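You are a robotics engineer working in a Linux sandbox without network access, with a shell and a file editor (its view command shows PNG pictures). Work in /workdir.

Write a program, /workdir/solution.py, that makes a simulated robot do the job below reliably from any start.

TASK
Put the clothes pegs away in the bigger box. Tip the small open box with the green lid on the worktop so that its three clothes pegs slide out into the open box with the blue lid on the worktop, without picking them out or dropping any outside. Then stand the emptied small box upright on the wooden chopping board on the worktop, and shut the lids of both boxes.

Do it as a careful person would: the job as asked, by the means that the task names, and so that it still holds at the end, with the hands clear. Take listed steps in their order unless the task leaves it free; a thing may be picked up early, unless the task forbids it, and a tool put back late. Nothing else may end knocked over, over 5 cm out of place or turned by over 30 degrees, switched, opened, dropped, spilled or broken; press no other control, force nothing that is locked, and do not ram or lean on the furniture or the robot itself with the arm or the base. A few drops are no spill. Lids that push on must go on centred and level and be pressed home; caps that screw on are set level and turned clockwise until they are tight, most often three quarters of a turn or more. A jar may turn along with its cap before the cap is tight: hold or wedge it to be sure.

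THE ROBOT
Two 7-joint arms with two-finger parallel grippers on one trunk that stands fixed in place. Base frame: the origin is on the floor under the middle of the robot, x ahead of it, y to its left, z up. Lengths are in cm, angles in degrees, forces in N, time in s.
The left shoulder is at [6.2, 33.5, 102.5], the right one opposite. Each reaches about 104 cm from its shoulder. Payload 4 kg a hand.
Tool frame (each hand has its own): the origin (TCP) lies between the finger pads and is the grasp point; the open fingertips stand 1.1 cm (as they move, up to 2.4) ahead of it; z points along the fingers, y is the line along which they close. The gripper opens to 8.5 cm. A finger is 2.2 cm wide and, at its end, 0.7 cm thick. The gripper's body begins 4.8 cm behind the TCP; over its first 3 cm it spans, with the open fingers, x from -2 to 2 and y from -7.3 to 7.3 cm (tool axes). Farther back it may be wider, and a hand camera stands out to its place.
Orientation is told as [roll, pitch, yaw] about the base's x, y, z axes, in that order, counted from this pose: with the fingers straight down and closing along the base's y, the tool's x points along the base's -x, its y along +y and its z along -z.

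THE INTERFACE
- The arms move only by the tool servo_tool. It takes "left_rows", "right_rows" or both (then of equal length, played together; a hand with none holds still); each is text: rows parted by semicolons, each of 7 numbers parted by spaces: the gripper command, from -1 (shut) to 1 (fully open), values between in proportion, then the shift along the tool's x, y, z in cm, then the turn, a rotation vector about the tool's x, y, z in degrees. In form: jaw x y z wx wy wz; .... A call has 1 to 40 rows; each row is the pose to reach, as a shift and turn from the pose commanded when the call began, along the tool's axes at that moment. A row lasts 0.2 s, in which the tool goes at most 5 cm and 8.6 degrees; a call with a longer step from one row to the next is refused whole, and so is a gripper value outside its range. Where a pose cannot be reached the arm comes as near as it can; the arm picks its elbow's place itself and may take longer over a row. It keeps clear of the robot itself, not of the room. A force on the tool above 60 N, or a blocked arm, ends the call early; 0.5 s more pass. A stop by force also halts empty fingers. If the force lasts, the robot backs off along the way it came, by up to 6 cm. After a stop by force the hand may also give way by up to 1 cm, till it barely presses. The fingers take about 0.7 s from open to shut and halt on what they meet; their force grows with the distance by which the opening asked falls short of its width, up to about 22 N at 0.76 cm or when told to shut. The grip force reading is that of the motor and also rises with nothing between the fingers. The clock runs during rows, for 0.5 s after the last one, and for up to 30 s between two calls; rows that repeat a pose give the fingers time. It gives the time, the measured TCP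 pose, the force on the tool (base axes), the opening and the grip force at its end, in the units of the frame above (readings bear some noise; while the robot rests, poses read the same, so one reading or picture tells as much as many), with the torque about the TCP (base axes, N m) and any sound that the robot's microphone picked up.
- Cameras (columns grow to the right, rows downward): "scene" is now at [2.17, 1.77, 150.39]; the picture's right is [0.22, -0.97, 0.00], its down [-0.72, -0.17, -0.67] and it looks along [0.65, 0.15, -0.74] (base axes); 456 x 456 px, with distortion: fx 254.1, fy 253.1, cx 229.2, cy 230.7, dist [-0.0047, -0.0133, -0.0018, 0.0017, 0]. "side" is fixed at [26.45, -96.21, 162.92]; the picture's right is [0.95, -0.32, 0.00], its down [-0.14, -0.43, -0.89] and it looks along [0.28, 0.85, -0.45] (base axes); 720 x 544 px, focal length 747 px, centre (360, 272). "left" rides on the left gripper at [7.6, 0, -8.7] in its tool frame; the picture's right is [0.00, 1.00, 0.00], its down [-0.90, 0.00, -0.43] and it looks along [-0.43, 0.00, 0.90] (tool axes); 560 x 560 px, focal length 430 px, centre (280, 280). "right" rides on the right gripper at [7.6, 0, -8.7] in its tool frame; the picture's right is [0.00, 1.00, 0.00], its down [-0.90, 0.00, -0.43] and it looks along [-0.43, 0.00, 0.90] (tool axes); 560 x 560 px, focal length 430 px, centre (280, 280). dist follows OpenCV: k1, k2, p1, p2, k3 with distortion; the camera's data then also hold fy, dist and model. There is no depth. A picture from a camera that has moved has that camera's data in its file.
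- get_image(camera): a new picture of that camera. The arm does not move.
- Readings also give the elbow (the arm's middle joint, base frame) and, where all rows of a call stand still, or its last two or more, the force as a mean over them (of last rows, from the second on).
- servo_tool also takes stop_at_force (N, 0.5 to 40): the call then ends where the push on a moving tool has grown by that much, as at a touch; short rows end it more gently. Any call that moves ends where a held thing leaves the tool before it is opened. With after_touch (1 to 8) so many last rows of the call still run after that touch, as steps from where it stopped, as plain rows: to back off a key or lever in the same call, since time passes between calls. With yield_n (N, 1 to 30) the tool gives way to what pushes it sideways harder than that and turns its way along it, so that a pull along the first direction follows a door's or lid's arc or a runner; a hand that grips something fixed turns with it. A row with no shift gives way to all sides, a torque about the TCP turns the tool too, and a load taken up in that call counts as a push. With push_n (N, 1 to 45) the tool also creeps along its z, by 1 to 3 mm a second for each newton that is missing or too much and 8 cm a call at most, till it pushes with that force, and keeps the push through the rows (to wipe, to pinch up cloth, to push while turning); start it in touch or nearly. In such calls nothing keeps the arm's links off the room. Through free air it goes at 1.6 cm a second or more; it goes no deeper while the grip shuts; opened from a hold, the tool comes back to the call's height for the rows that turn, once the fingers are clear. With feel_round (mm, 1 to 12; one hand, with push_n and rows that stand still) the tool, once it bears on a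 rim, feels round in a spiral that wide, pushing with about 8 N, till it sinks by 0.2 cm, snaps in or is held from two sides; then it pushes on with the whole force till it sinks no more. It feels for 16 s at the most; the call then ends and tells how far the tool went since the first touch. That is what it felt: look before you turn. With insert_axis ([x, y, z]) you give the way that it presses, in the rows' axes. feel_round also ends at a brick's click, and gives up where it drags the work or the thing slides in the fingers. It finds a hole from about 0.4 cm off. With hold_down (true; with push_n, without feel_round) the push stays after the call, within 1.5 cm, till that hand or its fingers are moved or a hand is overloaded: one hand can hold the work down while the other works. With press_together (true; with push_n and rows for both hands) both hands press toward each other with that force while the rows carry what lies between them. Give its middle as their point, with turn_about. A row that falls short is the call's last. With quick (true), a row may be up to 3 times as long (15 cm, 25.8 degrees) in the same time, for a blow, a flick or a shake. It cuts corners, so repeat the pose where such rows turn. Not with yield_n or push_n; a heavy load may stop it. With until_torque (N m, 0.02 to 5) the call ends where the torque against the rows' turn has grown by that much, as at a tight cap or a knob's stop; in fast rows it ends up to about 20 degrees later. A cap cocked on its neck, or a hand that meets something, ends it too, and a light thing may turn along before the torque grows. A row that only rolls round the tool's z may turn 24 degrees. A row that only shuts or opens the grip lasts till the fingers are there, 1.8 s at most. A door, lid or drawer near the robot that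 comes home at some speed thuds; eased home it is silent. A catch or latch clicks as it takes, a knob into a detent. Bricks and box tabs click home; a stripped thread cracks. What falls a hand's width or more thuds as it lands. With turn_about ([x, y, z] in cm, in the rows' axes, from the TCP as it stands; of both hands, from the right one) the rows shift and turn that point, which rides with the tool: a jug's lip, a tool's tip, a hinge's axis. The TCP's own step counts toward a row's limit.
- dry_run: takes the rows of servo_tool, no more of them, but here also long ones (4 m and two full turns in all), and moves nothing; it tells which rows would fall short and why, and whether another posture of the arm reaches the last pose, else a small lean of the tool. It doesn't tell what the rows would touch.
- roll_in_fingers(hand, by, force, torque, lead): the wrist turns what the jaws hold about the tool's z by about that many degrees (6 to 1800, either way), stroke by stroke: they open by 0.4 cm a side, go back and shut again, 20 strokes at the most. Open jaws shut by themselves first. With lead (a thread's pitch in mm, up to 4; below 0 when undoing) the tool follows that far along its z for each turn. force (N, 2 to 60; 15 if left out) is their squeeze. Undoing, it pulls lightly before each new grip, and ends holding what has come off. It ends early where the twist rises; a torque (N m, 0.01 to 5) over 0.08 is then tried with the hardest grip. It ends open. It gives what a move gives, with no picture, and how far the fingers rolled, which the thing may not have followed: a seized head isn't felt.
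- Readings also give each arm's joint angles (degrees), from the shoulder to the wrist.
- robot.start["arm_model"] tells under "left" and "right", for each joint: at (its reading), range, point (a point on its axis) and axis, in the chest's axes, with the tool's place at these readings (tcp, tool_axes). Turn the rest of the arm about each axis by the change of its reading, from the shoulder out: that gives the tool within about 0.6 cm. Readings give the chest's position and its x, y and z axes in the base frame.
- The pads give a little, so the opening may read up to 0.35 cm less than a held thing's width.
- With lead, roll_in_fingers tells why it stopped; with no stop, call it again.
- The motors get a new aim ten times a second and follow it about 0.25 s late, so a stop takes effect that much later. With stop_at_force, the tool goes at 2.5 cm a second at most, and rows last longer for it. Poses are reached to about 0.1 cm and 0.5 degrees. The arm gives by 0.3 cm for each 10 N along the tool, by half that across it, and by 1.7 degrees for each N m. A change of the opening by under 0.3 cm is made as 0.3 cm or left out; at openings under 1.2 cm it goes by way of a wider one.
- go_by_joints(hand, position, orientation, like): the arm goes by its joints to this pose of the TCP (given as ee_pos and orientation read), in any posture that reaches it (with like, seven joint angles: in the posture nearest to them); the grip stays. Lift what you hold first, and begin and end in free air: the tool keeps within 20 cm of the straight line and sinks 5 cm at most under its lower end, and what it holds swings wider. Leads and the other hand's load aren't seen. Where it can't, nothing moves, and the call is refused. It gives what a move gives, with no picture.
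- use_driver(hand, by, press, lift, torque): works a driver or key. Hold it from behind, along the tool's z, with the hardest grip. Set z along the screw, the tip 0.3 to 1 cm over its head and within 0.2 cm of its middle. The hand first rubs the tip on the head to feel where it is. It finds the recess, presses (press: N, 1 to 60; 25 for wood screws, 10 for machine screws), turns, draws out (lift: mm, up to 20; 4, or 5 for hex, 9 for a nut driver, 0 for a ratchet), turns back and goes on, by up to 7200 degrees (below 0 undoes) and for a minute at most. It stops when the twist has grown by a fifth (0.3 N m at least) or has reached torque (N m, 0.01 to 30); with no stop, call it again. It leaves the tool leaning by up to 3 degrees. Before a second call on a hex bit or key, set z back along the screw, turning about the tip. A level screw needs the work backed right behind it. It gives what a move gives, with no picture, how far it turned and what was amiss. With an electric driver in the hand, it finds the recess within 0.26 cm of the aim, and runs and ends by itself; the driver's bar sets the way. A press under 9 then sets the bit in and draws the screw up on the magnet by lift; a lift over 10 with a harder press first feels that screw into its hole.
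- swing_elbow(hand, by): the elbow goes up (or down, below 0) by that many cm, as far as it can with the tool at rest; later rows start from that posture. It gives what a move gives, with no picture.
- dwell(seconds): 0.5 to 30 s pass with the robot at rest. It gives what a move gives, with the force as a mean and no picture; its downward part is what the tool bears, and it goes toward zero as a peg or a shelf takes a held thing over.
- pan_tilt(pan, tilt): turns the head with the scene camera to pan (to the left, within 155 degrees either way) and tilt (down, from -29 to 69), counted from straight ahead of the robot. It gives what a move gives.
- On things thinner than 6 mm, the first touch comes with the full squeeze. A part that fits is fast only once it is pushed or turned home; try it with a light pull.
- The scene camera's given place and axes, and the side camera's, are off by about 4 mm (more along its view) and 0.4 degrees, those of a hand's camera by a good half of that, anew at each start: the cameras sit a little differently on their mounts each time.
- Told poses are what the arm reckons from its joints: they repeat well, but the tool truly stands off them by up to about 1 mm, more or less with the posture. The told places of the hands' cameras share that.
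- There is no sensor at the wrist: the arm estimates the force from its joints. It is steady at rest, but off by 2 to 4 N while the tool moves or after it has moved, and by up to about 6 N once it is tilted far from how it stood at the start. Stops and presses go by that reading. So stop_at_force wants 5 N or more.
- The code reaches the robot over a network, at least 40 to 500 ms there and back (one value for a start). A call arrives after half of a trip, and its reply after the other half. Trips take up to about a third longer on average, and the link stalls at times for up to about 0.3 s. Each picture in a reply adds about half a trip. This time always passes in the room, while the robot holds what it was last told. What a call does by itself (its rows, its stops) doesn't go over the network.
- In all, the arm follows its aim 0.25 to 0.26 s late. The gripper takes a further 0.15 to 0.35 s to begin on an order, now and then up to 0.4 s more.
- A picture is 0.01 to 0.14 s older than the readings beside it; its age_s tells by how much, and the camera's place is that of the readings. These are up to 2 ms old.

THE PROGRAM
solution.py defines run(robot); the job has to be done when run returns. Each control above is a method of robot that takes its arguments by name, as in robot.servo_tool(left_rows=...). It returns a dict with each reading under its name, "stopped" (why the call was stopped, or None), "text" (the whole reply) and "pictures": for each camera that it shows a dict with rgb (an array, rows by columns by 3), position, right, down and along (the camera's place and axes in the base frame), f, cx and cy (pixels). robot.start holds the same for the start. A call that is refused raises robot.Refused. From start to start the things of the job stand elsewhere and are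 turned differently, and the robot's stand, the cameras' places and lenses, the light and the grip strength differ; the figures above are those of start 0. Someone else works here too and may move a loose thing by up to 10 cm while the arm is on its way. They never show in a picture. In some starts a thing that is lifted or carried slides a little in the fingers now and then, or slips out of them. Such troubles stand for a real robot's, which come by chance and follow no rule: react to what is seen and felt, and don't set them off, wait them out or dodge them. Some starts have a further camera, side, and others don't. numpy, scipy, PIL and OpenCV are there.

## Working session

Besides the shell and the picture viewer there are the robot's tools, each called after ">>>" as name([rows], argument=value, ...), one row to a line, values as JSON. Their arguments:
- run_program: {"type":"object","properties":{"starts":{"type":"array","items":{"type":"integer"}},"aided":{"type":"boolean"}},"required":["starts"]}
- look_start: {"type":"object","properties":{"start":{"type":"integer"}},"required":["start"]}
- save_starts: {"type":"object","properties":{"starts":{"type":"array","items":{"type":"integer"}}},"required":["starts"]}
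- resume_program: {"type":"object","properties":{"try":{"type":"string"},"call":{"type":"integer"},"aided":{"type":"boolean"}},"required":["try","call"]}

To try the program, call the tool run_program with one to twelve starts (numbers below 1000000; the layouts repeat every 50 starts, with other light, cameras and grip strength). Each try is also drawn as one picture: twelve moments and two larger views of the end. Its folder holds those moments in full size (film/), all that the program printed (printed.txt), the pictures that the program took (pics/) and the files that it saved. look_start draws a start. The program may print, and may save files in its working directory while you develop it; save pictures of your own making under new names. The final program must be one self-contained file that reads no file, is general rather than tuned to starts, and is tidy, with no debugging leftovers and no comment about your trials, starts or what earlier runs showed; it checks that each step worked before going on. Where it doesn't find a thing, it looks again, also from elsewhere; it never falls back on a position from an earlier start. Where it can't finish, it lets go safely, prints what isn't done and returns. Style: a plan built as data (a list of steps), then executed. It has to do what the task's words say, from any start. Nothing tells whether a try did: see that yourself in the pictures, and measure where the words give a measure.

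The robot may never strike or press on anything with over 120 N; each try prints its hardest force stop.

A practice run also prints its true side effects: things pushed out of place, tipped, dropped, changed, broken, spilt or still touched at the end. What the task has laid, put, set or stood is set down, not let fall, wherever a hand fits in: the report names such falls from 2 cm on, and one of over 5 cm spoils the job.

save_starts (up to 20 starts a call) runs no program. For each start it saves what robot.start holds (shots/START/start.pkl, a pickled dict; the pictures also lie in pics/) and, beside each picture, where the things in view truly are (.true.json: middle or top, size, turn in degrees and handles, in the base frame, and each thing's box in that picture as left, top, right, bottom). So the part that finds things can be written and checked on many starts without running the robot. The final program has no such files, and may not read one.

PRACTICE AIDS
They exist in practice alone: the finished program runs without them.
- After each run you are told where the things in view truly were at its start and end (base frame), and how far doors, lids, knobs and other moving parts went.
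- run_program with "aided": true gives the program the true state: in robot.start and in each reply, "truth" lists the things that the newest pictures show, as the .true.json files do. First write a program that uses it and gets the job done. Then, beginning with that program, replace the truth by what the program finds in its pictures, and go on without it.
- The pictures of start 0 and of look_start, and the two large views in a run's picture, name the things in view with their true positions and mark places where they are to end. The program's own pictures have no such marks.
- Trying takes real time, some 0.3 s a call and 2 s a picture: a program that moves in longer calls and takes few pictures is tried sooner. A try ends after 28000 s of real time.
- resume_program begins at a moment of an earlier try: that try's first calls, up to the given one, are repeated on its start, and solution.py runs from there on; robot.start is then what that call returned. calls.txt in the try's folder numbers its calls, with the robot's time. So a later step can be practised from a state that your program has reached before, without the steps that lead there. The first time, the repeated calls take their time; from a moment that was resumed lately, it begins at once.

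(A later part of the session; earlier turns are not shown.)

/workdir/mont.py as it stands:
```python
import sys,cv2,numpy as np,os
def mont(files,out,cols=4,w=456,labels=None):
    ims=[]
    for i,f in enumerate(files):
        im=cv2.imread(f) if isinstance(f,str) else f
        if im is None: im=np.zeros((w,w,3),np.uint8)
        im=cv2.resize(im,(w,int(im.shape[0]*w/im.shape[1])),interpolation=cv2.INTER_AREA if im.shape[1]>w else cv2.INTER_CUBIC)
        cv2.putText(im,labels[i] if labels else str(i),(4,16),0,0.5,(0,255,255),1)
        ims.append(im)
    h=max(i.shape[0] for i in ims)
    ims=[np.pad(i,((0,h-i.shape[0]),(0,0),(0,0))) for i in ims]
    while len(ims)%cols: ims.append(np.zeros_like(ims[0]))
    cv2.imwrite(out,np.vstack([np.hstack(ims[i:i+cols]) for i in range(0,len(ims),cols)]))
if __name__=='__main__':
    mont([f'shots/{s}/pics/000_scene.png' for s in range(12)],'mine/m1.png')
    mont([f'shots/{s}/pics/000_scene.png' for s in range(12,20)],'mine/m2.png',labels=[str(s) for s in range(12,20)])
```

>>> run_program(starts=[100,101,102,105,108,111,122,129,131,134,137,139], aided=true)

```text
start 100: the program ran to its end; ended at 188 s after 115 calls; force stops 0; side effects: none; picture: runs/024_start100/film.png
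truly, at the start (base frame, cm): snack box middle [57.0, 5.0, 94.2], turned 0.0 degrees; lunch box middle [80.4, -10.3, 95.0], turned 156.0 degrees; clothes peg middle [57.0, 7.0, 92.9], turned 0.0 degrees; clothes peg middle [57.0, 5.0, 92.9], turned 0.0 degrees; clothes peg middle [57.0, 3.0, 92.9], turned 0.0 degrees; bamboo chopping board middle [59.8, 32.5, 92.6], turned -171.0 degrees; snack box lid middle [57.0, 10.9, 100.4], turned to 115.0 degrees (shut 0.0, open 115.0); lunch box lid middle [76.8, -18.2, 103.7], turned to 115.0 degrees (shut 0.0, open 115.0); clothes peg jaw middle [57.0, 7.0, 93.8], turned to -0.0 degrees (shut 0.0, open 13.0); clothes peg jaw middle [57.0, 5.0, 93.8], turned to -0.0 degrees (shut 0.0, open 13.0); clothes peg jaw middle [57.0, 3.0, 93.8], turned to -0.0 degrees (shut 0.0, open 13.0); sticky note middle [68.9, 1.5, 150.5], turned -90.0 degrees
truly, at the end (base frame, cm): snack box middle [61.2, 32.9, 95.5], turned 16.0 degrees; lunch box middle [80.5, -10.2, 95.0], turned 156.0 degrees; clothes peg middle [79.6, -12.9, 92.9], turned -17.0 degrees; clothes peg middle [81.3, -7.8, 92.9], turned -24.0 degrees; bamboo chopping board middle [59.8, 32.5, 92.6], turned -171.0 degrees; snack box lid middle [61.2, 32.8, 98.1], turned to -0.0 degrees (shut 0.0, open 115.0); lunch box lid middle [80.6, -10.1, 98.3], turned to -0.0 degrees (shut 0.0, open 115.0); red checked tea towel middle [65.8, -58.2, 136.2], its own corners [[65.0, -53.6, 121.7], [64.4, -62.2, 120.7], [66.2, -63.0, 121.2], [65.8, -54.2, 120.5]], 6% lying open
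truly, parts that move: snack box lid turns from 0 (shut) to 115 (open) degrees: 115 at the start, -0 to 115 on the way, -0 at the end; lunch box lid turns from 0 (shut) to 115 (open) degrees: 115 at the start, -0 to 115 on the way, -0 at the end; clothes peg jaw turns from 0 (shut) to 13 (open) degrees: -0 at the start, -0 to -0 on the way, -0 at the end; clothes peg jaw turns from 0 (shut) to 13 (open) degrees: -0 at the start, -0 to -0 on the way, -0 at the end; clothes peg jaw turns from 0 (shut) to 13 (open) degrees: -0 at the start, -0 to -0 on the way, -0 at the end; food box cupboard drawer slides from 0 (shut) to 410 (open) mm: 0 at the start, 0 to 0 on the way, 0 at the end; bowl cupboard drawer slides from 0 (shut) to 410 (open) mm: 0 at the start, 0 to 0 on the way, 0 at the end; clothes peg jaw turns from 0 (shut) to 13 (open) degrees: -0 at the start, -0 to -0 on the way, -0 at the end
The pegs are in the lunch box, the small box stands on the board and both lids are shut.
time 186.7 calls 115

start 101: the program ran to its end; ended at 1007 s after 507 calls; force stops 0; side effects: none; picture: runs/024_start101/film.png
truly, at the start (base frame, cm): snack box middle [47.0, 5.0, 94.2], turned 0.0 degrees; lunch box middle [50.5, -18.3, 95.0], turned 166.0 degrees; clothes peg middle [47.0, 7.0, 92.9], turned 0.0 degrees; clothes peg middle [47.0, 5.0, 92.9], turned 0.0 degrees; clothes peg middle [47.0, 3.0, 92.9], turned 0.0 degrees; bamboo chopping board middle [50.3, 44.0, 92.6], turned -109.0 degrees; snack box lid middle [47.0, 10.9, 100.4], turned to 115.0 degrees (shut 0.0, open 115.0); lunch box lid middle [48.3, -26.7, 103.7], turned to 115.0 degrees (shut 0.0, open 115.0); clothes peg jaw middle [47.0, 7.0, 93.8], turned to -0.0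 degrees (shut 0.0, open 13.0); clothes peg jaw middle [47.0, 5.0, 93.8], turned to -0.0 degrees (shut 0.0, open 13.0); clothes peg jaw middle [47.0, 3.0, 93.8], turned to -0.0 degrees (shut 0.0, open 13.0)
truly, at the end (base frame, cm): snack box middle [50.5, 42.6, 95.5], turned -105.0 degrees; lunch box middle [50.5, -18.3, 95.0], turned 165.0 degrees; clothes peg middle [51.9, -14.8, 93.5], turned 163.0 degrees; clothes peg middle [51.4, -16.2, 93.6], turned 164.0 degrees; clothes peg middle [50.6, -17.3, 92.9], turned 165.0 degrees; bamboo chopping board middle [50.3, 44.0, 92.6], turned -109.0 degrees; snack box lid middle [56.1, 41.0, 101.7], turned to 115.0 degrees (shut 0.0, open 115.0); lunch box lid middle [48.3, -26.7, 103.7], turned to 115.0 degrees (shut 0.0, open 115.0); sticky note middle [58.9, 1.5, 150.5], turned -90.0 degrees
truly, parts that move: snack box lid turns from 0 (shut) to 115 (open) degrees: 115 at the start, 114.8 to 115 on the way, 115 at the end; lunch box lid turns from 0 (shut) to 115 (open) degrees: 115 at the start, 115 to 115 on the way, 115 at the end; clothes peg jaw turns from 0 (shut) to 13 (open) degrees: -0 at the start, -0 to -0 on the way, -0 at the end; clothes peg jaw turns from 0 (shut) to 13 (open) degrees: -0 at the start, -0 to -0 on the way, -0 at the end; clothes peg jaw turns from 0 (shut) to 13 (open) degrees: -0 at the start, -0 to -0 on the way, -0 at the end; food box cupboard drawer slides from 0 (shut) to 410 (open) mm: 0 at the start, 0 to 0 on the way, 0 at the end; bowl cupboard drawer slides from 0 (shut) to 410 (open) mm: 0 at the start, 0 to 0 on the way, 0 at the end; clothes peg jaw turns from 0 (shut) to 13 (open) degrees: -0 at the start, -0 to -0 on the way, -0 at the end
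stand the small box on the board: no camera shows the small box
take the small box: no camera shows the small box
take the small box: no camera shows the small box
take the small box: no camera shows the small box
take the small box: no camera shows the small box
take the small box: no camera shows the small box
take the small box: no camera shows the small box
take the small box: no camera shows the small box
take the small box: no camera shows the small box
take the small box: no camera shows the small box
take the small box: no camera shows the small box
Not done: take the small box; stand the small box on the board; see that the pegs lie in the lunch box; shut the small box; shut the lunch box; take the hands away and check.
time 1007.3 calls 507

start 102: the program ran to its end; ended at 246 s after 142 calls; force stops 0; side effects: none; picture: runs/024_start102/film.png
truly, at the start (base frame, cm): snack box middle [47.0, -5.0, 94.2], turned 0.0 degrees; lunch box middle [71.6, -24.7, 95.0], turned -168.0 degrees; clothes peg middle [47.0, -3.0, 92.9], turned 0.0 degrees; clothes peg middle [47.0, -5.0, 92.9], turned 0.0 degrees; clothes peg middle [47.0, -7.0, 92.9], turned 0.0 degrees; bamboo chopping board middle [51.1, 42.7, 92.6], turned 1.0 degrees; snack box lid middle [47.0, 0.9, 100.4], turned to 115.0 degrees (shut 0.0, open 115.0); lunch box lid middle [73.4, -33.2, 103.7], turned to 115.0 degrees (shut 0.0, open 115.0); clothes peg jaw middle [47.0, -7.0, 93.8], turned to -0.0 degrees (shut 0.0, open 13.0); clothes peg jaw middle [47.0, -5.0, 93.8], turned to -0.0 degrees (shut 0.0, open 13.0); clothes peg jaw middle [47.0, -3.0, 93.8], turned to -0.0 degrees (shut 0.0, open 13.0); sticky note middle [58.9, -8.5, 150.5], turned -90.0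 degrees
truly, at the end (base frame, cm): snack box middle [51.6, 42.6, 95.5], turned -44.0 degrees; lunch box middle [71.6, -24.6, 95.0], turned -168.0 degrees; clothes peg middle [67.8, -26.3, 93.5], turned -57.0 degrees; clothes peg middle [69.2, -25.6, 93.5], turned -59.0 degrees; clothes peg middle [71.9, -23.8, 92.9], turned -59.0 degrees; bamboo chopping board middle [51.1, 42.7, 92.6], turned 2.0 degrees; snack box lid middle [51.5, 42.5, 98.1], turned to -0.0 degrees (shut 0.0, open 115.0); lunch box lid middle [71.5, -24.5, 98.3], turned to -0.0 degrees (shut 0.0, open 115.0); red checked tea towel middle [55.8, -68.2, 136.2], its own corners [[55.0, -63.6, 121.7], [54.4, -72.2, 120.7], [56.2, -73.0, 121.2], [55.8, -64.2, 120.5]], 6% lying open; sticky note middle [58.9, -8.5, 150.5], turned -90.0 degrees
truly, parts that move: snack box lid turns from 0 (shut) to 115 (open) degrees: 115 at the start, -0 to 115 on the way, -0 at the end; lunch box lid turns from 0 (shut) to 115 (open) degrees: 115 at the start, -0 to 115 on the way, -0 at the end; clothes peg jaw turns from 0 (shut) to 13 (open) degrees: -0 at the start, -0 to -0 on the way, -0 at the end; clothes peg jaw turns from 0 (shut) to 13 (open) degrees: -0 at the start, -0 to -0 on the way, -0 at the end; clothes peg jaw turns from 0 (shut) to 13 (open) degrees: -0 at the start, -0 to -0 on the way, -0 at the end; lid turns from 0 (shut) to 82 (open) degrees: -0 at the start, -0 to -0 on the way, -0 at the end; switch turns from 0 (shut) to 14 (open) degrees: 0 at the start, 0 to 0 on the way, 0 at the end; bowl cupboard drawer slides from 0 (shut) to 410 (open) mm: 0 at the start, 0 to 0 on the way, 0 at the end
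The pegs are in the lunch box, the small box stands on the board and both lids are shut.
time 243.3 calls 142

start 105: the program ran to its end; ended at 291 s after 149 calls; force stops 0; side effects: none; picture: runs/024_start105/film.png
truly, at the start (base frame, cm): snack box middle [52.0, -5.0, 94.2], turned 0.0 degrees; lunch box middle [43.9, -23.1, 95.0], turned 67.0 degrees; clothes peg middle [52.0, -3.0, 92.9], turned 0.0 degrees; clothes peg middle [52.0, -5.0, 92.9], turned 0.0 degrees; clothes peg middle [52.0, -7.0, 92.9], turned 0.0 degrees; bamboo chopping board middle [57.2, 25.7, 92.6], turned 6.0 degrees; snack box lid middle [52.0, 0.9, 100.4], turned to 115.0 degrees (shut 0.0, open 115.0); lunch box lid middle [35.9, -19.7, 103.7], turned to 115.0 degrees (shut 0.0, open 115.0); clothes peg jaw middle [52.0, -3.0, 93.8], turned to -0.0 degrees (shut 0.0, open 13.0); clothes peg jaw middle [52.0, -7.0, 93.8], turned to -0.0 degrees (shut 0.0, open 13.0); clothes peg jaw middle [52.0, -5.0, 93.8], turned to -0.0 degrees (shut 0.0, open 13.0)
truly, at the end (base frame, cm): snack box middle [56.5, 23.5, 95.5], turned 23.0 degrees; lunch box middle [43.9, -23.1, 95.0], turned 67.0 degrees; clothes peg middle [44.3, -19.4, 92.9], turned 81.0 degrees; clothes peg middle [48.1, -23.2, 93.5], turned 62.0 degrees; clothes peg middle [42.4, -21.4, 93.7], turned 4.0 degrees; bamboo chopping board middle [57.2, 25.7, 92.6], turned 6.0 degrees; snack box lid middle [56.5, 23.4, 98.1], turned to -0.0 degrees (shut 0.0, open 115.0); lunch box lid middle [44.1, -23.2, 98.3], turned to -0.0 degrees (shut 0.0, open 115.0); sticky note middle [63.9, -8.5, 150.5], turned -90.0 degrees; clothes peg jaw middle [42.2, -21.4, 94.5], turned to -0.0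 degrees (shut 0.0, open 13.0); clothes peg jaw middle [48.1, -23.2, 92.6], turned to -0.0 degrees (shut 0.0, open 13.0); clothes peg jaw middle [45.1, -19.5, 92.9], turned to -0.0 degrees (shut 0.0, open 13.0)
truly, parts that move: snack box lid turns from 0 (shut) to 115 (open) degrees: 115 at the start, -0 to 115 on the way, -0 at the end; lunch box lid turns from 0 (shut) to 115 (open) degrees: 115 at the start, -0 to 115 on the way, -0 at the end; clothes peg jaw turns from 0 (shut) to 13 (open) degrees: -0 at the start, -0 to -0 on the way, -0 at the end; clothes peg jaw turns from 0 (shut) to 13 (open) degrees: -0 at the start, -0 to -0 on the way, -0 at the end; clothes peg jaw turns from 0 (shut) to 13 (open) degrees: -0 at the start, -0 to -0 on the way, -0 at the end; food box cupboard drawer slides from 0 (shut) to 410 (open) mm: 0 at the start, 0 to 0 on the way, 0 at the end; bowl cupboard drawer slides from 0 (shut) to 410 (open) mm: 0 at the start, 0 to 0 on the way, 0 at the end; clothes peg jaw turns from 0 (shut) to 13 (open) degrees: -0 at the start, -0 to -0 on the way, -0 at the end
The pegs are in the lunch box, the small box stands on the board and both lids are shut.
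time 288.7 calls 149

start 108: the program ran to its end; ended at 267 s after 148 calls; force stops 0; side effects: none; picture: runs/024_start108/film.png
truly, at the start (base frame, cm): snack box middle [52.0, 0.0, 94.2], turned 0.0 degrees; lunch box middle [59.4, -31.1, 95.0], turned 146.0 degrees; clothes peg middle [52.0, 2.0, 92.9], turned 0.0 degrees; clothes peg middle [52.0, 0.0, 92.9], turned 0.0 degrees; clothes peg middle [52.0, -2.0, 92.9], turned 0.0 degrees; bamboo chopping board middle [54.9, 37.9, 92.6], turned 161.0 degrees; snack box lid middle [52.0, 5.9, 100.4], turned to 115.0 degrees (shut 0.0, open 115.0); lunch box lid middle [54.5, -38.3, 103.7], turned to 115.0 degrees (shut 0.0, open 115.0); clothes peg jaw middle [52.0, 2.0, 93.8], turned to -0.0 degrees (shut 0.0, open 13.0); clothes peg jaw middle [52.0, 0.0, 93.8], turned to -0.0 degrees (shut 0.0, open 13.0); clothes peg jaw middle [52.0, -2.0, 93.8], turned to -0.0 degrees (shut 0.0, open 13.0); sticky note middle [63.9, -3.5, 150.5], turned -90.0 degrees
truly, at the end (base frame, cm): snack box middle [55.0, 37.3, 95.5], turned -121.0 degrees; lunch box middle [59.4, -31.1, 95.0], turned 146.0 degrees; clothes peg middle [58.8, -26.4, 92.9], turned 132.0 degrees; clothes peg middle [58.2, -29.0, 92.9], turned 142.0 degrees; clothes peg middle [56.6, -29.3, 92.9], turned 140.0 degrees; bamboo chopping board middle [54.9, 37.9, 92.6], turned 161.0 degrees; snack box lid middle [54.9, 37.3, 98.1], turned to -0.0 degrees (shut 0.0, open 115.0); lunch box lid middle [59.5, -30.9, 98.3], turned to -0.0 degrees (shut 0.0, open 115.0); red checked tea towel middle [60.8, -63.2, 136.2], its own corners [[60.0, -58.6, 121.7], [59.4, -67.2, 120.7], [61.2, -68.0, 121.2], [60.8,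 -59.2, 120.5]], 6% lying open; clothes peg jaw middle [56.6, -29.3, 93.8], turned to -0.0 degrees (shut 0.0, open 13.0); clothes peg jaw middle [58.2, -29.0, 93.8], turned to -0.0 degrees (shut 0.0, open 13.0); sticky note middle [63.9, -3.5, 150.5], turned -90.0 degrees; clothes peg jaw middle [58.2, -27.0, 92.9], turned to -0.0 degrees (shut 0.0, open 13.0)
truly, parts that move: snack box lid turns from 0 (shut) to 115 (open) degrees: 115 at the start, -0 to 115 on the way, -0 at the end; lunch box lid turns from 0 (shut) to 115 (open) degrees: 115 at the start, -0 to 115 on the way, -0 at the end; clothes peg jaw turns from 0 (shut) to 13 (open) degrees: -0 at the start, -0 to -0 on the way, -0 at the end; clothes peg jaw turns from 0 (shut) to 13 (open) degrees: -0 at the start, -0 to -0 on the way, -0 at the end; clothes peg jaw turns from 0 (shut) to 13 (open) degrees: -0 at the start, -0 to -0 on the way, -0 at the end; food box cupboard drawer slides from 0 (shut) to 410 (open) mm: 0 at the start, 0 to 0 on the way, 0 at the end; bowl cupboard drawer slides from 0 (shut) to 410 (open) mm: 0 at the start, 0 to 0 on the way, 0 at the end; clothes peg jaw turns from 0 (shut) to 13 (open) degrees: -0 at the start, -0 to -0 on the way, -0 at the end
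The pegs are in the lunch box, the small box stands on the board and both lids are shut.
time 264.8 calls 148

start 111: the program ran to its end; ended at 285 s after 158 calls; force stops 0; side effects: none; picture: runs/024_start111/film.png
truly, at the start (base frame, cm): snack box middle [47.0, 0.0, 94.2], turned 0.0 degrees; lunch box middle [70.4, -20.9, 95.0], turned -170.0 degrees; clothes peg middle [47.0, 2.0, 92.9], turned 0.0 degrees; clothes peg middle [47.0, 0.0, 92.9], turned 0.0 degrees; clothes peg middle [47.0, -2.0, 92.9], turned 0.0 degrees; bamboo chopping board middle [46.8, 31.0, 92.6], turned -97.0 degrees; snack box lid middle [47.0, 5.9, 100.4], turned to 115.0 degrees (shut 0.0, open 115.0); lunch box lid middle [71.9, -29.5, 103.7], turned to 115.0 degrees (shut 0.0, open 115.0); clothes peg jaw middle [47.0, 2.0, 93.8], turned to -0.0 degrees (shut 0.0, open 13.0); clothes peg jaw middle [47.0, 0.0, 93.8], turned to -0.0 degrees (shut 0.0, open 13.0); clothes peg jaw middle [47.0, -2.0, 93.8], turned to -0.0 degrees (shut 0.0, open 13.0); sticky note middle [58.9, -3.5, 150.5], turned -90.0 degrees
truly, at the end (base frame, cm): snack box middle [46.3, 30.7, 95.5], turned -151.0 degrees; lunch box middle [70.4, -20.9, 95.0], turned -170.0 degrees; clothes peg middle [68.2, -16.2, 92.9], turned -168.0 degrees; clothes peg middle [68.2, -17.9, 92.9], turned -169.0 degrees; clothes peg middle [68.0, -19.8, 92.9], turned -168.0 degrees; bamboo chopping board middle [46.8, 31.0, 92.6], turned -97.0 degrees; snack box lid middle [46.2, 30.8, 98.1], turned to -0.0 degrees (shut 0.0, open 115.0); lunch box lid middle [70.4, -20.7, 98.3], turned to -0.0 degrees (shut 0.0, open 115.0); red checked tea towel middle [55.8, -63.2, 136.2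], its own corners [[55.0, -58.6, 121.7], [54.4, -67.2, 120.7], [56.2, -68.0, 121.2], [55.8, -59.2, 120.5]], 6% lying open; sticky note middle [58.9, -3.5, 150.5], turned -90.0 degrees
truly, parts that move: snack box lid turns from 0 (shut) to 115 (open) degrees: 115 at the start, -0 to 115 on the way, -0 at the end; lunch box lid turns from 0 (shut) to 115 (open) degrees: 115 at the start, -0 to 115 on the way, -0 at the end; clothes peg jaw turns from 0 (shut) to 13 (open) degrees: -0 at the start, -0 to -0 on the way, -0 at the end; clothes peg jaw turns from 0 (shut) to 13 (open) degrees: -0 at the start, -0 to -0 on the way, -0 at the end; clothes peg jaw turns from 0 (shut) to 13 (open) degrees: -0 at the start, -0 to -0 on the way, -0 at the end; food box cupboard drawer slides from 0 (shut) to 410 (open) mm: 0 at the start, 0 to 0 on the way, 0 at the end; bowl cupboard drawer slides from 0 (shut) to 410 (open) mm: 0 at the start, 0 to 0 on the way, 0 at the end; clothes peg jaw turns from 0 (shut) to 13 (open) degrees: -0 at the start, -0 to -0 on the way, -0 at the end
The pegs are in the lunch box, the small box stands on the board and both lids are shut.
time 282.4 calls 158

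start 122: the program ran to its end; ended at 247 s after 130 calls; force stops 0; side effects: none; picture: runs/024_start122/film.png
truly, at the start (base frame, cm): snack box middle [52.0, 5.0, 94.2], turned 0.0 degrees; lunch box middle [69.4, -0.8, 95.0], turned 30.0 degrees; clothes peg middle [52.0, 7.0, 92.9], turned 0.0 degrees; clothes peg middle [52.0, 5.0, 92.9], turned 0.0 degrees; clothes peg middle [52.0, 3.0, 92.9], turned 0.0 degrees; bamboo chopping board middle [54.3, 38.6, 92.6], turned 157.0 degrees; snack box lid middle [52.0, 10.9, 100.4], turned to 115.0 degrees (shut 0.0, open 115.0); lunch box lid middle [65.1, 6.8, 103.7], turned to 115.0 degrees (shut 0.0, open 115.0); clothes peg jaw middle [52.0, 3.0, 93.8], turned to -0.0 degrees (shut 0.0, open 13.0); clothes peg jaw middle [52.0, 5.0, 93.8], turned to -0.0 degrees (shut 0.0, open 13.0); clothes peg jaw middle [52.0, 7.0, 93.8], turned to -0.0 degrees (shut 0.0, open 13.0); sticky note middle [63.9, 1.5, 150.5], turned -90.0 degrees
truly, at the end (base frame, cm): snack box middle [53.8, 38.3, 95.5], turned 61.0 degrees; lunch box middle [69.5, -0.9, 95.0], turned 30.0 degrees; clothes peg middle [70.5, -4.5, 92.9], turned 28.0 degrees; clothes peg middle [69.1, -2.0, 93.5], turned 21.0 degrees; clothes peg middle [67.1, -0.8, 92.9], turned 36.0 degrees; bamboo chopping board middle [54.3, 38.6, 92.6], turned 157.0 degrees; snack box lid middle [54.0, 38.2, 98.1], turned to -0.0 degrees (shut 0.0, open 115.0); lunch box lid middle [69.5, -1.0, 98.3], turned to -0.0 degrees (shut 0.0, open 115.0)
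truly, parts that move: snack box lid turns from 0 (shut) to 115 (open) degrees: 115 at the start, -0 to 115 on the way, -0 at the end; lunch box lid turns from 0 (shut) to 115 (open) degrees: 115 at the start, -0 to 115 on the way, -0 at the end; clothes peg jaw turns from 0 (shut) to 13 (open) degrees: -0 at the start, -0 to -0 on the way, -0 at the end; clothes peg jaw turns from 0 (shut) to 13 (open) degrees: -0 at the start, -0 to -0 on the way, -0 at the end; clothes peg jaw turns from 0 (shut) to 13 (open) degrees: -0 at the start, -0 to -0 on the way, -0 at the end; front right hob knob turns from 0 (shut) to 240 (open) degrees: -0 at the start, -0 to -0 on the way, -0 at the end; lid turns from 0 (shut) to 82 (open) degrees: -0 at the start, -0 to -0 on the way, -0 at the end; bowl cupboard drawer slides from 0 (shut) to 410 (open) mm: 0 at the start, 0 to 0 on the way, 0 at the end
The pegs are in the lunch box, the small box stands on the board and both lids are shut.
time 243.9 calls 130

start 129: the program ran to its end; ended at 274 s after 138 calls; force stops 0; side effects: none; picture: runs/024_start129/film.png
truly, at the start (base frame, cm): snack box middle [57.0, -5.0, 94.2], turned 0.0 degrees; lunch box middle [74.8, -8.0, 95.0], turned -147.0 degrees; clothes peg middle [57.0, -3.0, 92.9], turned 0.0 degrees; clothes peg middle [57.0, -5.0, 92.9], turned 0.0 degrees; clothes peg middle [57.0, -7.0, 92.9], turned 0.0 degrees; bamboo chopping board middle [62.9, 32.5, 92.6], turned 111.0 degrees; snack box lid middle [57.0, 0.9, 100.4], turned to 115.0 degrees (shut 0.0, open 115.0); lunch box lid middle [79.5, -15.3, 103.7], turned to 115.0 degrees (shut 0.0, open 115.0); clothes peg jaw middle [57.0, -7.0, 93.8], turned to -0.0 degrees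 (shut 0.0, open 13.0); clothes peg jaw middle [57.0, -5.0, 93.8], turned to -0.0 degrees (shut 0.0, open 13.0); clothes peg jaw middle [57.0, -3.0, 93.8], turned to -0.0 degrees (shut 0.0, open 13.0)
truly, at the end (base frame, cm): snack box middle [62.6, 32.9, 95.5], turned 53.0 degrees; lunch box middle [74.7, -8.0, 95.0], turned -147.0 degrees; clothes peg middle [75.4, -9.3, 93.5], turned -50.0 degrees; clothes peg middle [76.1, -7.7, 93.5], turned -48.0 degrees; clothes peg middle [76.8, -6.5, 93.5], turned -45.0 degrees; bamboo chopping board middle [62.9, 32.5, 92.6], turned 111.0 degrees; snack box lid middle [62.7, 32.8, 98.1], turned to -0.0 degrees (shut 0.0, open 115.0); lunch box lid middle [74.6, -7.8, 98.3], turned to -0.0 degrees (shut 0.0, open 115.0); sticky note middle [69.0, -8.5, 150.5], turned -90.0 degrees
truly, parts that move: snack box lid turns from 0 (shut) to 115 (open) degrees: 115 at the start, -0 to 115 on the way, -0 at the end; lunch box lid turns from 0 (shut) to 115 (open) degrees: 115 at the start, -0 to 115 on the way, -0 at the end; clothes peg jaw turns from 0 (shut) to 13 (open) degrees: -0 at the start, -0 to -0 on the way, -0 at the end; clothes peg jaw turns from 0 (shut) to 13 (open) degrees: -0 at the start, -0 to -0 on the way, -0 at the end; clothes peg jaw turns from 0 (shut) to 13 (open) degrees: -0 at the start, -0 to -0 on the way, -0 at the end; lid turns from 0 (shut) to 82 (open) degrees: -0 at the start, -0 to -0 on the way, -0 at the end; switch turns from 0 (shut) to 14 (open) degrees: 0 at the start, 0 to 0 on the way, 0 at the end; bowl cupboard drawer slides from 0 (shut) to 410 (open) mm: 0 at the start, 0 to 0 on the way, 0 at the end
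The pegs are in the lunch box, the small box stands on the board and both lids are shut.
time 269.8 calls 138

start 131: the program ran to its end; ended at 199 s after 131 calls; force stops 0; side effects: none; picture: runs/024_start131/film.png
truly, at the start (base frame, cm): snack box middle [52.0, 0.0, 94.2], turned 0.0 degrees; lunch box middle [44.4, -37.5, 95.1], turned 91.0 degrees; clothes peg middle [52.0, 2.0, 92.9], turned 0.0 degrees; clothes peg middle [52.0, 0.0, 92.9], turned 0.0 degrees; clothes peg middle [52.0, -2.0, 92.9], turned 0.0 degrees; bamboo chopping board middle [58.4, 42.9, 92.6], turned -170.0 degrees; snack box lid middle [52.0, 5.9, 100.4], turned to 115.0 degrees (shut 0.0, open 115.0); lunch box lid middle [35.5, -37.7, 103.6], turned to 115.0 degrees (shut 0.0, open 115.0); clothes peg jaw middle [52.0, 2.0, 93.8], turned to -0.0 degrees (shut 0.0, open 13.0); clothes peg jaw middle [52.0, 0.0, 93.8], turned to -0.0 degrees (shut 0.0, open 13.0); clothes peg jaw middle [52.0, -2.0, 93.8], turned to -0.0 degrees (shut 0.0, open 13.0); sticky note middle [63.9, -3.5, 150.5], turned -90.0 degrees
truly, at the end (base frame, cm): snack box middle [58.2, 43.0, 95.5], turned -45.0 degrees; lunch box middle [44.5, -37.5, 95.1], turned 91.0 degrees; clothes peg middle [45.4, -38.4, 93.1], turned -70.0 degrees; clothes peg middle [39.4, -38.6, 93.6], turned -89.0 degrees; clothes peg middle [43.2, -38.1, 93.0], turned -72.0 degrees; bamboo chopping board middle [58.4, 42.9, 92.6], turned -170.0 degrees; snack box lid middle [58.1, 42.9, 98.1], turned to -0.0 degrees (shut 0.0, open 115.0); lunch box lid middle [44.7, -37.5, 98.4], turned to -0.0 degrees (shut 0.0, open 115.0); red checked tea towel middle [60.8, -63.2, 136.2], its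 own corners [[60.0, -58.6, 121.7], [59.4, -67.2, 120.7], [61.2, -68.0, 121.2], [60.8, -59.2, 120.5]], 6% lying open; clothes peg jaw middle [45.4, -38.4, 93.9], turned to -0.0 degrees (shut 0.0, open 13.0); clothes peg jaw middle [42.4, -38.4, 93.0], turned to -0.0 degrees (shut 0.0, open 13.0); clothes peg jaw middle [39.4, -38.6, 92.8], turned to -0.0 degrees (shut 0.0, open 13.0); sticky note middle [63.9, -3.5, 150.5], turned -90.0 degrees
truly, parts that move: snack box lid turns from 0 (shut) to 115 (open) degrees: 115 at the start, -0 to 115 on the way, -0 at the end; lunch box lid turns from 0 (shut) to 115 (open) degrees: 115 at the start, -0 to 115 on the way, -0 at the end; clothes peg jaw turns from 0 (shut) to 13 (open) degrees: -0 at the start, -0 to -0 on the way, -0 at the end; clothes peg jaw turns from 0 (shut) to 13 (open) degrees: -0 at the start, -0 to -0 on the way, -0 at the end; clothes peg jaw turns from 0 (shut) to 13 (open) degrees: -0 at the start, -0 to -0 on the way, -0 at the end; lid turns from 0 (shut) to 82 (open) degrees: -0 at the start, -0 to -0 on the way, -0 at the end; front right hob knob turns from 0 (shut) to 240 (open) degrees: -0 at the start, -0 to -0 on the way, -0 at the end; back right hob knob turns from 0 (shut) to 240 (open) degrees: -0 at the start, -0 to -0 on the way, -0 at the end
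The pegs are in the lunch box, the small box stands on the board and both lids are shut.
time 197.4 calls 131

start 134: the program ran to its end; ended at 236 s after 137 calls; force stops 0; side effects: none; picture: runs/024_start134/film.png
truly, at the start (base frame, cm): snack box middle [57.0, 0.0, 94.2], turned 0.0 degrees; lunch box middle [55.3, -16.4, 95.0], turned 128.0 degrees; clothes peg middle [57.0, 2.0, 92.9], turned 0.0 degrees; clothes peg middle [57.0, 0.0, 92.9], turned 0.0 degrees; clothes peg middle [57.0, -2.0, 92.9], turned 0.0 degrees; bamboo chopping board middle [68.1, 31.2, 92.6], turned 88.0 degrees; snack box lid middle [57.0, 5.9, 100.4], turned to 115.0 degrees (shut 0.0, open 115.0); lunch box lid middle [48.5, -21.8, 103.7], turned to 115.0 degrees (shut 0.0, open 115.0); clothes peg jaw middle [57.0, 2.0, 93.8], turned to -0.0 degrees (shut 0.0, open 13.0); clothes peg jaw middle [57.0, 0.0, 93.8], turned to -0.0 degrees (shut 0.0, open 13.0); clothes peg jaw middle [57.0, -2.0, 93.8], turned to -0.0 degrees (shut 0.0, open 13.0); sticky note middle [68.9, -3.5, 150.5], turned -90.0 degrees
truly, at the end (base frame, cm): snack box middle [67.8, 31.7, 95.5], turned 32.0 degrees; lunch box middle [55.3, -16.4, 95.0], turned 128.0 degrees; clothes peg middle [51.3, -19.6, 93.5], turned -52.0 degrees; clothes peg middle [52.0, -18.9, 93.5], turned -52.0 degrees; bamboo chopping board middle [68.1, 31.2, 92.6], turned 88.0 degrees; snack box lid middle [67.8, 31.6, 98.1], turned to -0.0 degrees (shut 0.0, open 115.0); lunch box lid middle [55.4, -16.3, 98.3], turned to -0.0 degrees (shut 0.0, open 115.0); red checked tea towel middle [65.8, -63.2, 136.2], its own corners [[65.0, -58.6, 121.7], [64.4, -67.2, 120.7], [66.2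, -68.0, 121.2], [65.8, -59.2, 120.5]], 6% lying open
truly, parts that move: snack box lid turns from 0 (shut) to 115 (open) degrees: 115 at the start, -0 to 115 on the way, -0 at the end; lunch box lid turns from 0 (shut) to 115 (open) degrees: 115 at the start, -0 to 115 on the way, -0 at the end; clothes peg jaw turns from 0 (shut) to 13 (open) degrees: -0 at the start, -0 to -0 on the way, -0 at the end; clothes peg jaw turns from 0 (shut) to 13 (open) degrees: -0 at the start, -0 to -0 on the way, -0 at the end; clothes peg jaw turns from 0 (shut) to 13 (open) degrees: -0 at the start, -0 to -0 on the way, -0 at the end; clothes peg jaw turns from 0 (shut) to 13 (open) degrees: -0 at the start, -0 to -0 on the way, -0 at the end; lid turns from 0 (shut) to 82 (open) degrees: -0 at the start, -0 to -0 on the way, -0 at the end; switch turns from 0 (shut) to 14 (open) degrees: 0 at the start, 0 to 0 on the way, 0 at the end
The pegs are in the lunch box, the small box stands on the board and both lids are shut.
time 233.1 calls 137

start 137: the program ran to its end; ended at 225 s after 114 calls; force stops 0; side effects: none; picture: runs/024_start137/film.png
truly, at the start (base frame, cm): snack box middle [57.0, 5.0, 94.2], turned 0.0 degrees; lunch box middle [61.1, -15.2, 95.0], turned 139.0 degrees; clothes peg middle [57.0, 7.0, 92.9], turned 0.0 degrees; clothes peg middle [57.0, 5.0, 92.9], turned 0.0 degrees; clothes peg middle [57.0, 3.0, 92.9], turned 0.0 degrees; bamboo chopping board middle [56.4, 41.8, 92.6], turned 77.0 degrees; snack box lid middle [57.0, 10.9, 100.4], turned to 115.0 degrees (shut 0.0, open 115.0); lunch box lid middle [55.4, -21.8, 103.7], turned to 115.0 degrees (shut 0.0, open 115.0); clothes peg jaw middle [57.0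, 7.0, 93.8], turned to -0.0 degrees (shut 0.0, open 13.0); clothes peg jaw middle [57.0, 5.0, 93.8], turned to -0.0 degrees (shut 0.0, open 13.0); clothes peg jaw middle [57.0, 3.0, 93.8], turned to -0.0 degrees (shut 0.0, open 13.0)
truly, at the end (base frame, cm): snack box middle [56.4, 41.5, 95.5], turned 15.0 degrees; lunch box middle [61.1, -15.2, 95.0], turned 139.0 degrees; clothes peg middle [57.7, -19.0, 93.5], turned -40.0 degrees; clothes peg middle [59.1, -17.7, 93.5], turned -43.0 degrees; bamboo chopping board middle [56.4, 41.8, 92.6], turned 77.0 degrees; snack box lid middle [56.4, 41.3, 98.1], turned to -0.0 degrees (shut 0.0, open 115.0); lunch box lid middle [61.2, -15.1, 98.3], turned to -0.0 degrees (shut 0.0, open 115.0); red checked tea towel middle [65.8, -58.2, 136.2], its own corners [[65.0, -53.6, 121.7], [64.4, -62.2, 120.7], [66.2, -63.0, 121.2], [65.8, -54.2, 120.5]], 6% lying open
truly, parts that move: snack box lid turns from 0 (shut) to 115 (open) degrees: 115 at the start, -0 to 115 on the way, -0 at the end; lunch box lid turns from 0 (shut) to 115 (open) degrees: 115 at the start, -0 to 115 on the way, -0 at the end; clothes peg jaw turns from 0 (shut) to 13 (open) degrees: -0 at the start, -0 to -0 on the way, -0 at the end; clothes peg jaw turns from 0 (shut) to 13 (open) degrees: -0 at the start, -0 to -0 on the way, -0 at the end; clothes peg jaw turns from 0 (shut) to 13 (open) degrees: -0 at the start, -0 to -0 on the way, -0 at the end; food box cupboard drawer slides from 0 (shut) to 410 (open) mm: 0 at the start, 0 to 0 on the way, 0 at the end; bowl cupboard drawer slides from 0 (shut) to 410 (open) mm: 0 at the start, 0 to 0 on the way, 0 at the end; clothes peg jaw turns from 0 (shut) to 13 (open) degrees: -0 at the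 start, -0 to -0 on the way, -0 at the end
The pegs are in the lunch box, the small box stands on the board and both lids are shut.
time 221.2 calls 114

start 139: the program ran to its end; ended at 304 s after 171 calls; force stops 0; side effects: none; picture: runs/024_start139/film.png
truly, at the start (base frame, cm): snack box middle [52.0, 5.0, 94.2], turned 0.0 degrees; lunch box middle [50.9, -31.8, 95.1], turned 108.0 degrees; clothes peg middle [52.0, 7.0, 92.9], turned 0.0 degrees; clothes peg middle [52.0, 5.0, 92.9], turned 0.0 degrees; clothes peg middle [52.0, 3.0, 92.9], turned 0.0 degrees; bamboo chopping board middle [54.2, 38.3, 92.6], turned -168.0 degrees; snack box lid middle [52.0, 10.9, 100.4], turned to 115.0 degrees (shut 0.0, open 115.0); lunch box lid middle [42.5, -34.3, 103.8], turned to 115.0 degrees (shut 0.0, open 115.0); clothes peg jaw middle [52.0, 7.0, 93.8], turned to -0.0 degrees (shut 0.0, open 13.0); clothes peg jaw middle [52.0, 5.0, 93.8], turned to -0.0 degrees (shut 0.0, open 13.0); clothes peg jaw middle [52.0, 3.0, 93.8], turned to -0.0 degrees (shut 0.0, open 13.0); sticky note middle [63.9, 1.5, 150.5], turned -90.0 degrees
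truly, at the end (base frame, cm): snack box middle [61.3, -21.0, 94.2], turned -70.0 degrees; lunch box middle [50.9, -31.8, 95.1], turned 108.0 degrees; clothes peg middle [63.3, -20.3, 92.9], turned -69.0 degrees; clothes peg middle [61.5, -21.0, 92.9], turned -69.0 degrees; clothes peg middle [59.6, -21.7, 92.9], turned -69.0 degrees; bamboo chopping board middle [54.2, 38.3, 92.6], turned -168.0 degrees; snack box lid middle [66.8, -19.0, 100.4], turned to 115.0 degrees (shut 0.0, open 115.0); lunch box lid middle [42.5, -34.3, 103.8], turned to 115.0 degrees (shut 0.0, open 115.0); red checked tea towel middle [60.8, -58.2, 136.2], its own corners [[60.0, -53.6, 121.7], [59.4, -62.2, 120.7], [61.2, -63.0, 121.2], [60.8, -54.2, 120.5]], 6% lying open
truly, parts that move: snack box lid turns from 0 (shut) to 115 (open) degrees: 115 at the start, 115 to 115 on the way, 115 at the end; lunch box lid turns from 0 (shut) to 115 (open) degrees: 115 at the start, 115 to 115 on the way, 115 at the end; clothes peg jaw turns from 0 (shut) to 13 (open) degrees: -0 at the start, -0 to -0 on the way, -0 at the end; clothes peg jaw turns from 0 (shut) to 13 (open) degrees: -0 at the start, -0 to -0 on the way, -0 at the end; clothes peg jaw turns from 0 (shut) to 13 (open) degrees: -0 at the start, -0 to -0 on the way, -0 at the end; food box cupboard drawer slides from 0 (shut) to 410 (open) mm: 0 at the start, 0 to 0 on the way, 0 at the end; bowl cupboard drawer slides from 0 (shut) to 410 (open) mm: 0 at the start, 0 to 0 on the way, 0 at the end; clothes peg jaw turns from 0 (shut) to 13 (open) degrees: -0 at the start, -0 to -0 on the way, -0 at the end
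tip the pegs into the lunch box: no camera shows the lunch box
tip the pegs into the lunch box: no camera shows the lunch box
tip the pegs into the lunch box: no camera shows the lunch box
tip the pegs into the lunch box: no camera shows the lunch box
tip the pegs into the lunch box: no camera shows the lunch box
tip the pegs into the lunch box: no camera shows the lunch box
tip the pegs into the lunch box: no camera shows the lunch box
tip the pegs into the lunch box: no camera shows the lunch box
Not done: tip the pegs into the lunch box; stand the small box on the board; see that the pegs lie in the lunch box; shut the small box; shut the lunch box; take the hands away and check.
time 303.9 calls 171
```

```bash
cd /workdir; python3 summ.py 024 | cut -c1-420 | grep -v "no camera" | awk 'length>4'; grep -av "  pic" runs/024_start101/log.txt | awk -F'[][]' '$2+0>=66 && $2+0<=125' | cut -c1-120 | grep -av joints;  grep -av "  pic" runs/024_start139/log.txt | awk -F'[][]' '$2+0>=26 && $2+0<=60' | cut -c1-120
```

```text
024_start100 grip/box:r c9.8 y0 p23 | lunch box c9.0 (1, -20, 4, 2.7) | [33]thud | board c0.0 | reach/green lid:l c1.2 y-22 p52 | reach/green lid:l c0.0 y-45 p62 | [87]click | reach/blue lid:r c0.7 y15 p50 | [105]click maxerr [0.2 0.3 1.6 1.9]
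024_start101 move/rim:r c1.5 y-180 p90 | grip/box:l c4.8 y30 p23 | lunch box c4.6 (-1, -20, 4, 2.5) | [59]thud | [60]dq14 | 
   | grip/box:l c0.0 y75 p23 | 
   | grip/box:l c0.0 y74 p23 | 
   | grip/box:l c0.0 y75 p23 | 
   | grip/box:l c0.0 y74 p23 | 
   | grip/box:l c0.0 y74 p23 | 
   | grip/box:l c0.0 y74 p23 | 
   | grip/box:l c0.0 y75 p23 | 
   | grip/box:l c0.0 y74 p23 | 
   | grip/box:l c0.0 y75 p23 | 
   | grip/box:l c0.0 y74 p23 | 
   maxerr [0.3 0.3 1.3 1. ]
024_start102 grip/box:l c6.9 y-0 p23 | lunch box c7.6 (1, -70, 12, 1.0) | board c1.2 | reach/green lid:l c0.4 y-54 p18 | reach/green lid:l c0.0 y-15 p62 | [111]click | reach/blue lid:r c3.1 y-0 p40 | [132]click maxerr [0.4 0.5 0.8 1.3]
024_start105 move/rim:r c0.0 y-180 p90 | grip/box:r c4.9 y-0 p23 | lunch box c6.0 (1, 70, 12, 2.6) | [57]thud, thud | board c0.3 | 
   ??[80] locate True small [57.7 25.2 93.3] 30.7 lid 110.5 ERR [-0. 0.1] 0.7 lid -4.5 tilt 0 0.4s
   | reach/green lid:r c0.9 y11 p41 | [114]MOVED | reach/green lid:l c0.0 y-30 p62 | [123]click | reach/blue lid:l c0.0 y-75 p62 | [140]click maxerr [0.1 0.7 0.7 4.5]
024_start108 move/rim:r c1.8 y-180 p90 | grip/box:l c4.9 y-1 p23 | lunch box c5.0 (-1, -30, 4, 2.3) | [67]thud | board c0.9 | reach/green lid:r c0.4 y69 p18 | reach/green lid:l c0.0 y-45 p62 | [123]click | reach/blue lid:r c0.0 y30 p62 | [140]click maxerr [0.3 0.3 0.7 2.4]
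024_start111 move/rim:r c1.2 y180 p90 | grip/box:r c3.1 y61 p23 | lunch box c3.4 (-1, 10, 4, 3.1) | [60]thud | [69]grip[ 0.3  0.  -0.8][ 1.3 -0.3  0. ] | board c0.3 | [79]grip[ 0.2  0.  -0.7][1.4 0.4 0. ] | reach/green lid:l c1.5 y87 p61 | [113]dqNone | reach/green lid:l c0.0 y-75 p62 | [129]click | reach/blue lid:r c2.9 y-0 p40 | [148]click maxerr [0.4 0.4 0.8 2.8]
024_start122 grip/box:l c3.3 y-0 p23 | lunch box c3.9 (1, 30, 4, 2.7) | [34]thud, thud | board c0.9 | reach/green lid:r c0.4 y51 p18 | reach/green lid:l c0.0 y-60 p62 | [101]click | reach/blue lid:l c0.5 y-15 p50 | [120]click maxerr [0.2 0.3 1.  2.4]
024_start129 grip/box:l c6.4 y0 p23 | [25]grip[ 0.5 -0.  -0.6][ 0.  -0.9 -0. ] | [26]grip[ 0.5 -0.  -0.7][-0.  -0.8 -0. ] | lunch box c6.7 (1, -50, 12, 1.0) | [35]grip[ 0.5 -0.  -0.6][-0.2 -1.  -0. ] | [44]grip[ 0.5 -0.  -0.9][-0.2 -0.4 -0. ] | [48]grip[ 0.4 -0.  -1.1][-0.4  0.  -0. ] | board c0.6 | [56]grip[ 0.3 -0.  -1. ][-0.6  0.1 -0. ] | [63]MOVED | [65]F11 | [70]MOVED | reach/green lid:r c0.4 y44 p19 | reach/gre
024_start131 grip/box:l c8.8 y-0 p23 | lunch box c8.9 (1, -90, 4, 3.1) | [44]thud | board c1.2 | reach/green lid:l c0.4 y-53 p18 | reach/green lid:l c0.0 y-30 p62 | [105]click | reach/blue lid:r c0.0 y30 p76 | [123]click maxerr [0.3 0.3 0.7 1.2]
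024_start134 grip/box:l c8.3 y-0 p23 | lunch box c8.2 (1, -50, 4, 3.0) | [42]thud | board c0.3 | reach/green lid:r c0.4 y22 p18 | reach/green lid:l c0.0 y-30 p62 | [111]click | reach/blue lid:r c0.0 y75 p62 | [128]click maxerr [0.3 0.6 1.6 1.8]
024_start137 grip/box:r c8.5 y-0 p23 | lunch box c8.4 (1, -40, 4, 3.1) | [33]thud | board c0.0 | reach/green lid:l c1.2 y-21 p52 | reach/green lid:l c0.0 y-45 p62 | [87]click | reach/blue lid:r c0.0 y30 p76 | [105]click maxerr [0.3 0.3 0.7 0.9]
024_start139 grip/box:r c9.0 y-0 p23 | lunch box c9.9 (1, -70, 12, 2.9) | 
   | lunch box c9.9 (1, -70, 12, 2.9) | 
   | lunch box c9.9 (1, -70, 12, 2.9) | 
   | lunch box c9.9 (1, -70, 12, 2.9) | 
   | lunch box c9.9 (1, -70, 12, 2.9) | 
   | lunch box c9.9 (1, -70, 12, 2.9) | 
   | lunch box c9.9 (1, -70, 12, 2.9) | 
   | lunch box c9.9 (1, -70, 12, 2.9) | 
   | board c0.0 maxerr [0.2 0.3 0.3 0.7]
[ 72  197.7]   grip [-0.6  0.  -0.1] [ 0.4  0.1 -0. ] [0.2 0.2 0.6] pegs [[51.9, -14.8, 93.5], [51.4, -16.2, 93.6], [50.
[ 73  201.7]    servo l 5 j-1.0 [49.7 39.1 95.6] err [ 0.   0.  -0.1] F [-0.9  0.7 -0.4] w 7.99 [  46.6   40.8   23.6  1
[ 74  203.6]    servo l 7 j-1.0 [49.7 39.1 95.4] err [0.  0.  0.7] F [-1.4  0.3  0.6] w 7.99 [  46.7   41.2   23.5  111.
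[ 75  205.2]    servo l 3 j1.0 [49.7 39.1 95.4] err [0. 0. 0.] F [-1.4  0.4 -0.1] w 8.53 [  46.7   41.2   23.5  111.9 -1
[ 76  208.9]    servo l 15 j1.0 [48.4 34.1 96.6] err [ 0.  -0.1 -0. ] F [-0.2  1.  -0.9] w 8.53 [  51.1   40.6   20.8  1
[109  267.0] SETBACK no camera shows the small box
[109  267.0] STEP take the small box
[111  278.4]   way grip the small box left c0.0 yaw 75 pitch 23 0.1s
[114  278.4]   locate True small [50.7 42.4 93.3] -105.6 lid 114.7 ERR [ 0.2 -0.2] -0.6 lid -0.3 tilt 0 0.3s
[115  281.9]    servo l 5 j1.0 [48.5 34.3 96.6] err [ 0. -0. -0.] F [ 0.1  1.1 -0.1] w 8.53 [  51.3   40.4   21.3  108.6
[ 26   48.5]   grip [ 0.5 -0.  -0.2] [ 0.  -0.6  0. ] [ 0.   0.1 -0.4] pegs [[52.0, 7.0, 92.9], [52.0, 5.0, 92.9], [52.0
[ 27   56.2]    servo r 25 j-1.0 [ 55.8 -23.1 106. ] err [0.2 0.1 0.1] F [-0.4  1.8 -4.8] w 7.99 [  39.1   41.1   -5.9  
[ 27   56.2]   carry reach over the lunch box c9.9 (1, -70, 12, 2.9) 0.3s
[ 35   65.4]    joints l [ 34.6  29.8 116. ] [-20.8 -16.2 -10.5 101.4 -14.5  79.7  11.7] dq 1 
[ 36   69.9]    joints l [ 36.6  27.1 121.3] [  8.1 -25.2 -25.9 111.3  32.   63.3 -62.1] dq 2 
[ 40   75.3]    joints l [ 35.2  30.2 117. ] [ -7.9 -16.8   0.3 101.5 -13.   77.7  10.6] dq 1 
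[ 41   79.9]    joints l [ 42.  38. 133.] [-25.   -8.8  25.6  91.8 -58.2  91.6  84.2] dq 1 
[ 41   79.9] SETBACK no camera shows the lunch box
[ 41   79.9] STEP tip the pegs into the lunch box
[ 42   79.9]   grip [ 0.5 -0.  -0.1] [ 0.  -0.6 -0. ] [ 0.   0.1 -0.5] pegs [[59.0, -25.5, 104.9], [57.1, -26.2, 104.9],
[ 43   84.1]    servo r 8 j-1.0 [ 55.7 -23.2 105.9] err [ 0.  0. -0.] F [-0.7  0.2 -1.1] w 7.99 [  39.    41.    -6.    
[ 43   84.1]   carry reach over the lunch box c9.9 (1, -70, 12, 2.9) 0.4s
[ 51   92.8]    joints l [ 35.1  30.2 117. ] [ -7.  -16.9   0.6 101.5 -12.6  77.6  10.4] dq 1 
[ 52   97.3]    joints l [ 36.6  27.1 121.2] [  7.8 -25.4 -25.8 111.6  31.8  62.8 -62. ] dq 2 
[ 56  102.8]    joints l [ 35.2  30.3 117. ] [ -7.6 -17.1   0.4 101.8 -12.8  77.   10.5] dq 1 
[ 57  107.4]    joints l [ 42.1  38.  133.1] [-24.6  -8.6  26.1  91.7 -58.4  91.8  84. ] dq 1 
[ 57  107.4] SETBACK no camera shows the lunch box
[ 57  107.4] STEP tip the pegs into the lunch box
[ 58  107.4]   grip [ 0.5 -0.  -0.2] [ 0.2 -0.6  0. ] [ 0.   0.1 -0.5] pegs [[58.9, -25.6, 104.8], [57.0, -26.3, 104.8],
[ 59  111.4]    servo r 8 j-1.0 [ 55.7 -23.2 106. ] err [ 0. -0. -0.] F [-1.  -0.1 -1.5] w 7.99 [  39.    41.    -6.1   
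[ 59  111.4]   carry reach over the lunch box c9.9 (1, -70, 12, 2.9) 0.4s
```

```bash
cd /workdir; python3 t10.py 024_start101 79,82,121 50.5 42.6 93.3 -105 115 s; cp mine/m.png mine/m1.png;  python3 t10.py 024_start139 30,34,39 50.9 -31.8 92 108 115 l; python3 -c "
import cv2,numpy as np
cv2.imwrite('mine/m.png',np.vstack([cv2.imread('mine/m1.png'),cv2.imread('mine/m.png')]))"; grep -a "pic" runs/024_start101/log.txt | awk -F'[][]' '$2+0>=76 && $2+0<=109' | tr -s ' ' | tr '\n' ';'
```

```text
79 [ 0.5 -0.1 -0.3  0. ] 32 0.11 0.0 found None
      0 0.0 0.0 [0.05000000074505806, -0.20000000298023224]      0 0.0 0.0 [0.05000000074505806, -0.1899999976158142]      32 0.11 0.0 [0.07000000029802322, -0.20000000298023224]
82 [ 0.5 -0.1 -0.3  0. ] 32 0.11 0.0 found None
      32 0.11 0.0 [0.07000000029802322, -0.20000000298023224]      0 0.0 0.0 [0.05000000074505806, -0.20000000298023224]      0 0.0 0.0 [0.05000000074505806, -0.1899999976158142]
121 [ 0.5 -0.1 -0.3  0. ] 33 0.11 0.0 found None
      33 0.11 0.0 [0.07000000029802322, -0.20000000298023224]      0 0.0 0.0 [0.05000000074505806, -0.20000000298023224]      0 0.0 0.0 [0.05000000074505806, -0.1899999976158142]
30 [ 0.7 -0.5  0.2  0. ] 28 0.16 0.0 found None
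      0 0.06 0.0 [0.019999999552965164, -0.17000000178813934]      28 0.09 0.0 [-0.0, -0.17000000178813934]      0 0.0 0.0 [-0.029999999329447746, -0.1599999964237213]
34 [ 0.7 -0.5 -0.   0. ] 28 0.16 0.0 found None
      0 0.05 0.0 [0.019999999552965164, -0.17000000178813934]      28 0.09 0.0 [-0.0, -0.17000000178813934]      0 0.0 0.0 [-0.029999999329447746, -0.1599999964237213]
39 [ 0.7 -0.5  0.1  0. ] 27 0.16 0.0 found None
      0 0.05 0.0 [0.019999999552965164, -0.17000000178813934]      27 0.09 0.0 [-0.0, -0.17000000178813934]      0 0.0 0.0 [-0.029999999329447746, -0.1599999964237213]
[ 77 208.9] pic 31 scene;[ 78 208.9] pic 32 right;[ 79 208.9] pic 33 left;[ 81 211.9] pic 34 scene;[ 82 211.9] pic 35 right;[ 83 211.9] pic 36 left;[ 86 222.2] pic 37 scene;[ 87 222.2] pic 38 right;[ 88 222.2] pic 39 left;[ 92 235.6] pic 40 scene;[ 93 235.6] pic 41 right;[ 94 235.6] pic 42 left;[ 99 248.9] pic 43 scene;[100 248.9] pic 44 right;[101 248.9] pic 45 left;[106 262.4] pic 46 scene;[107 262.4] pic 47 right;[108 262.4] pic 48 left;
```

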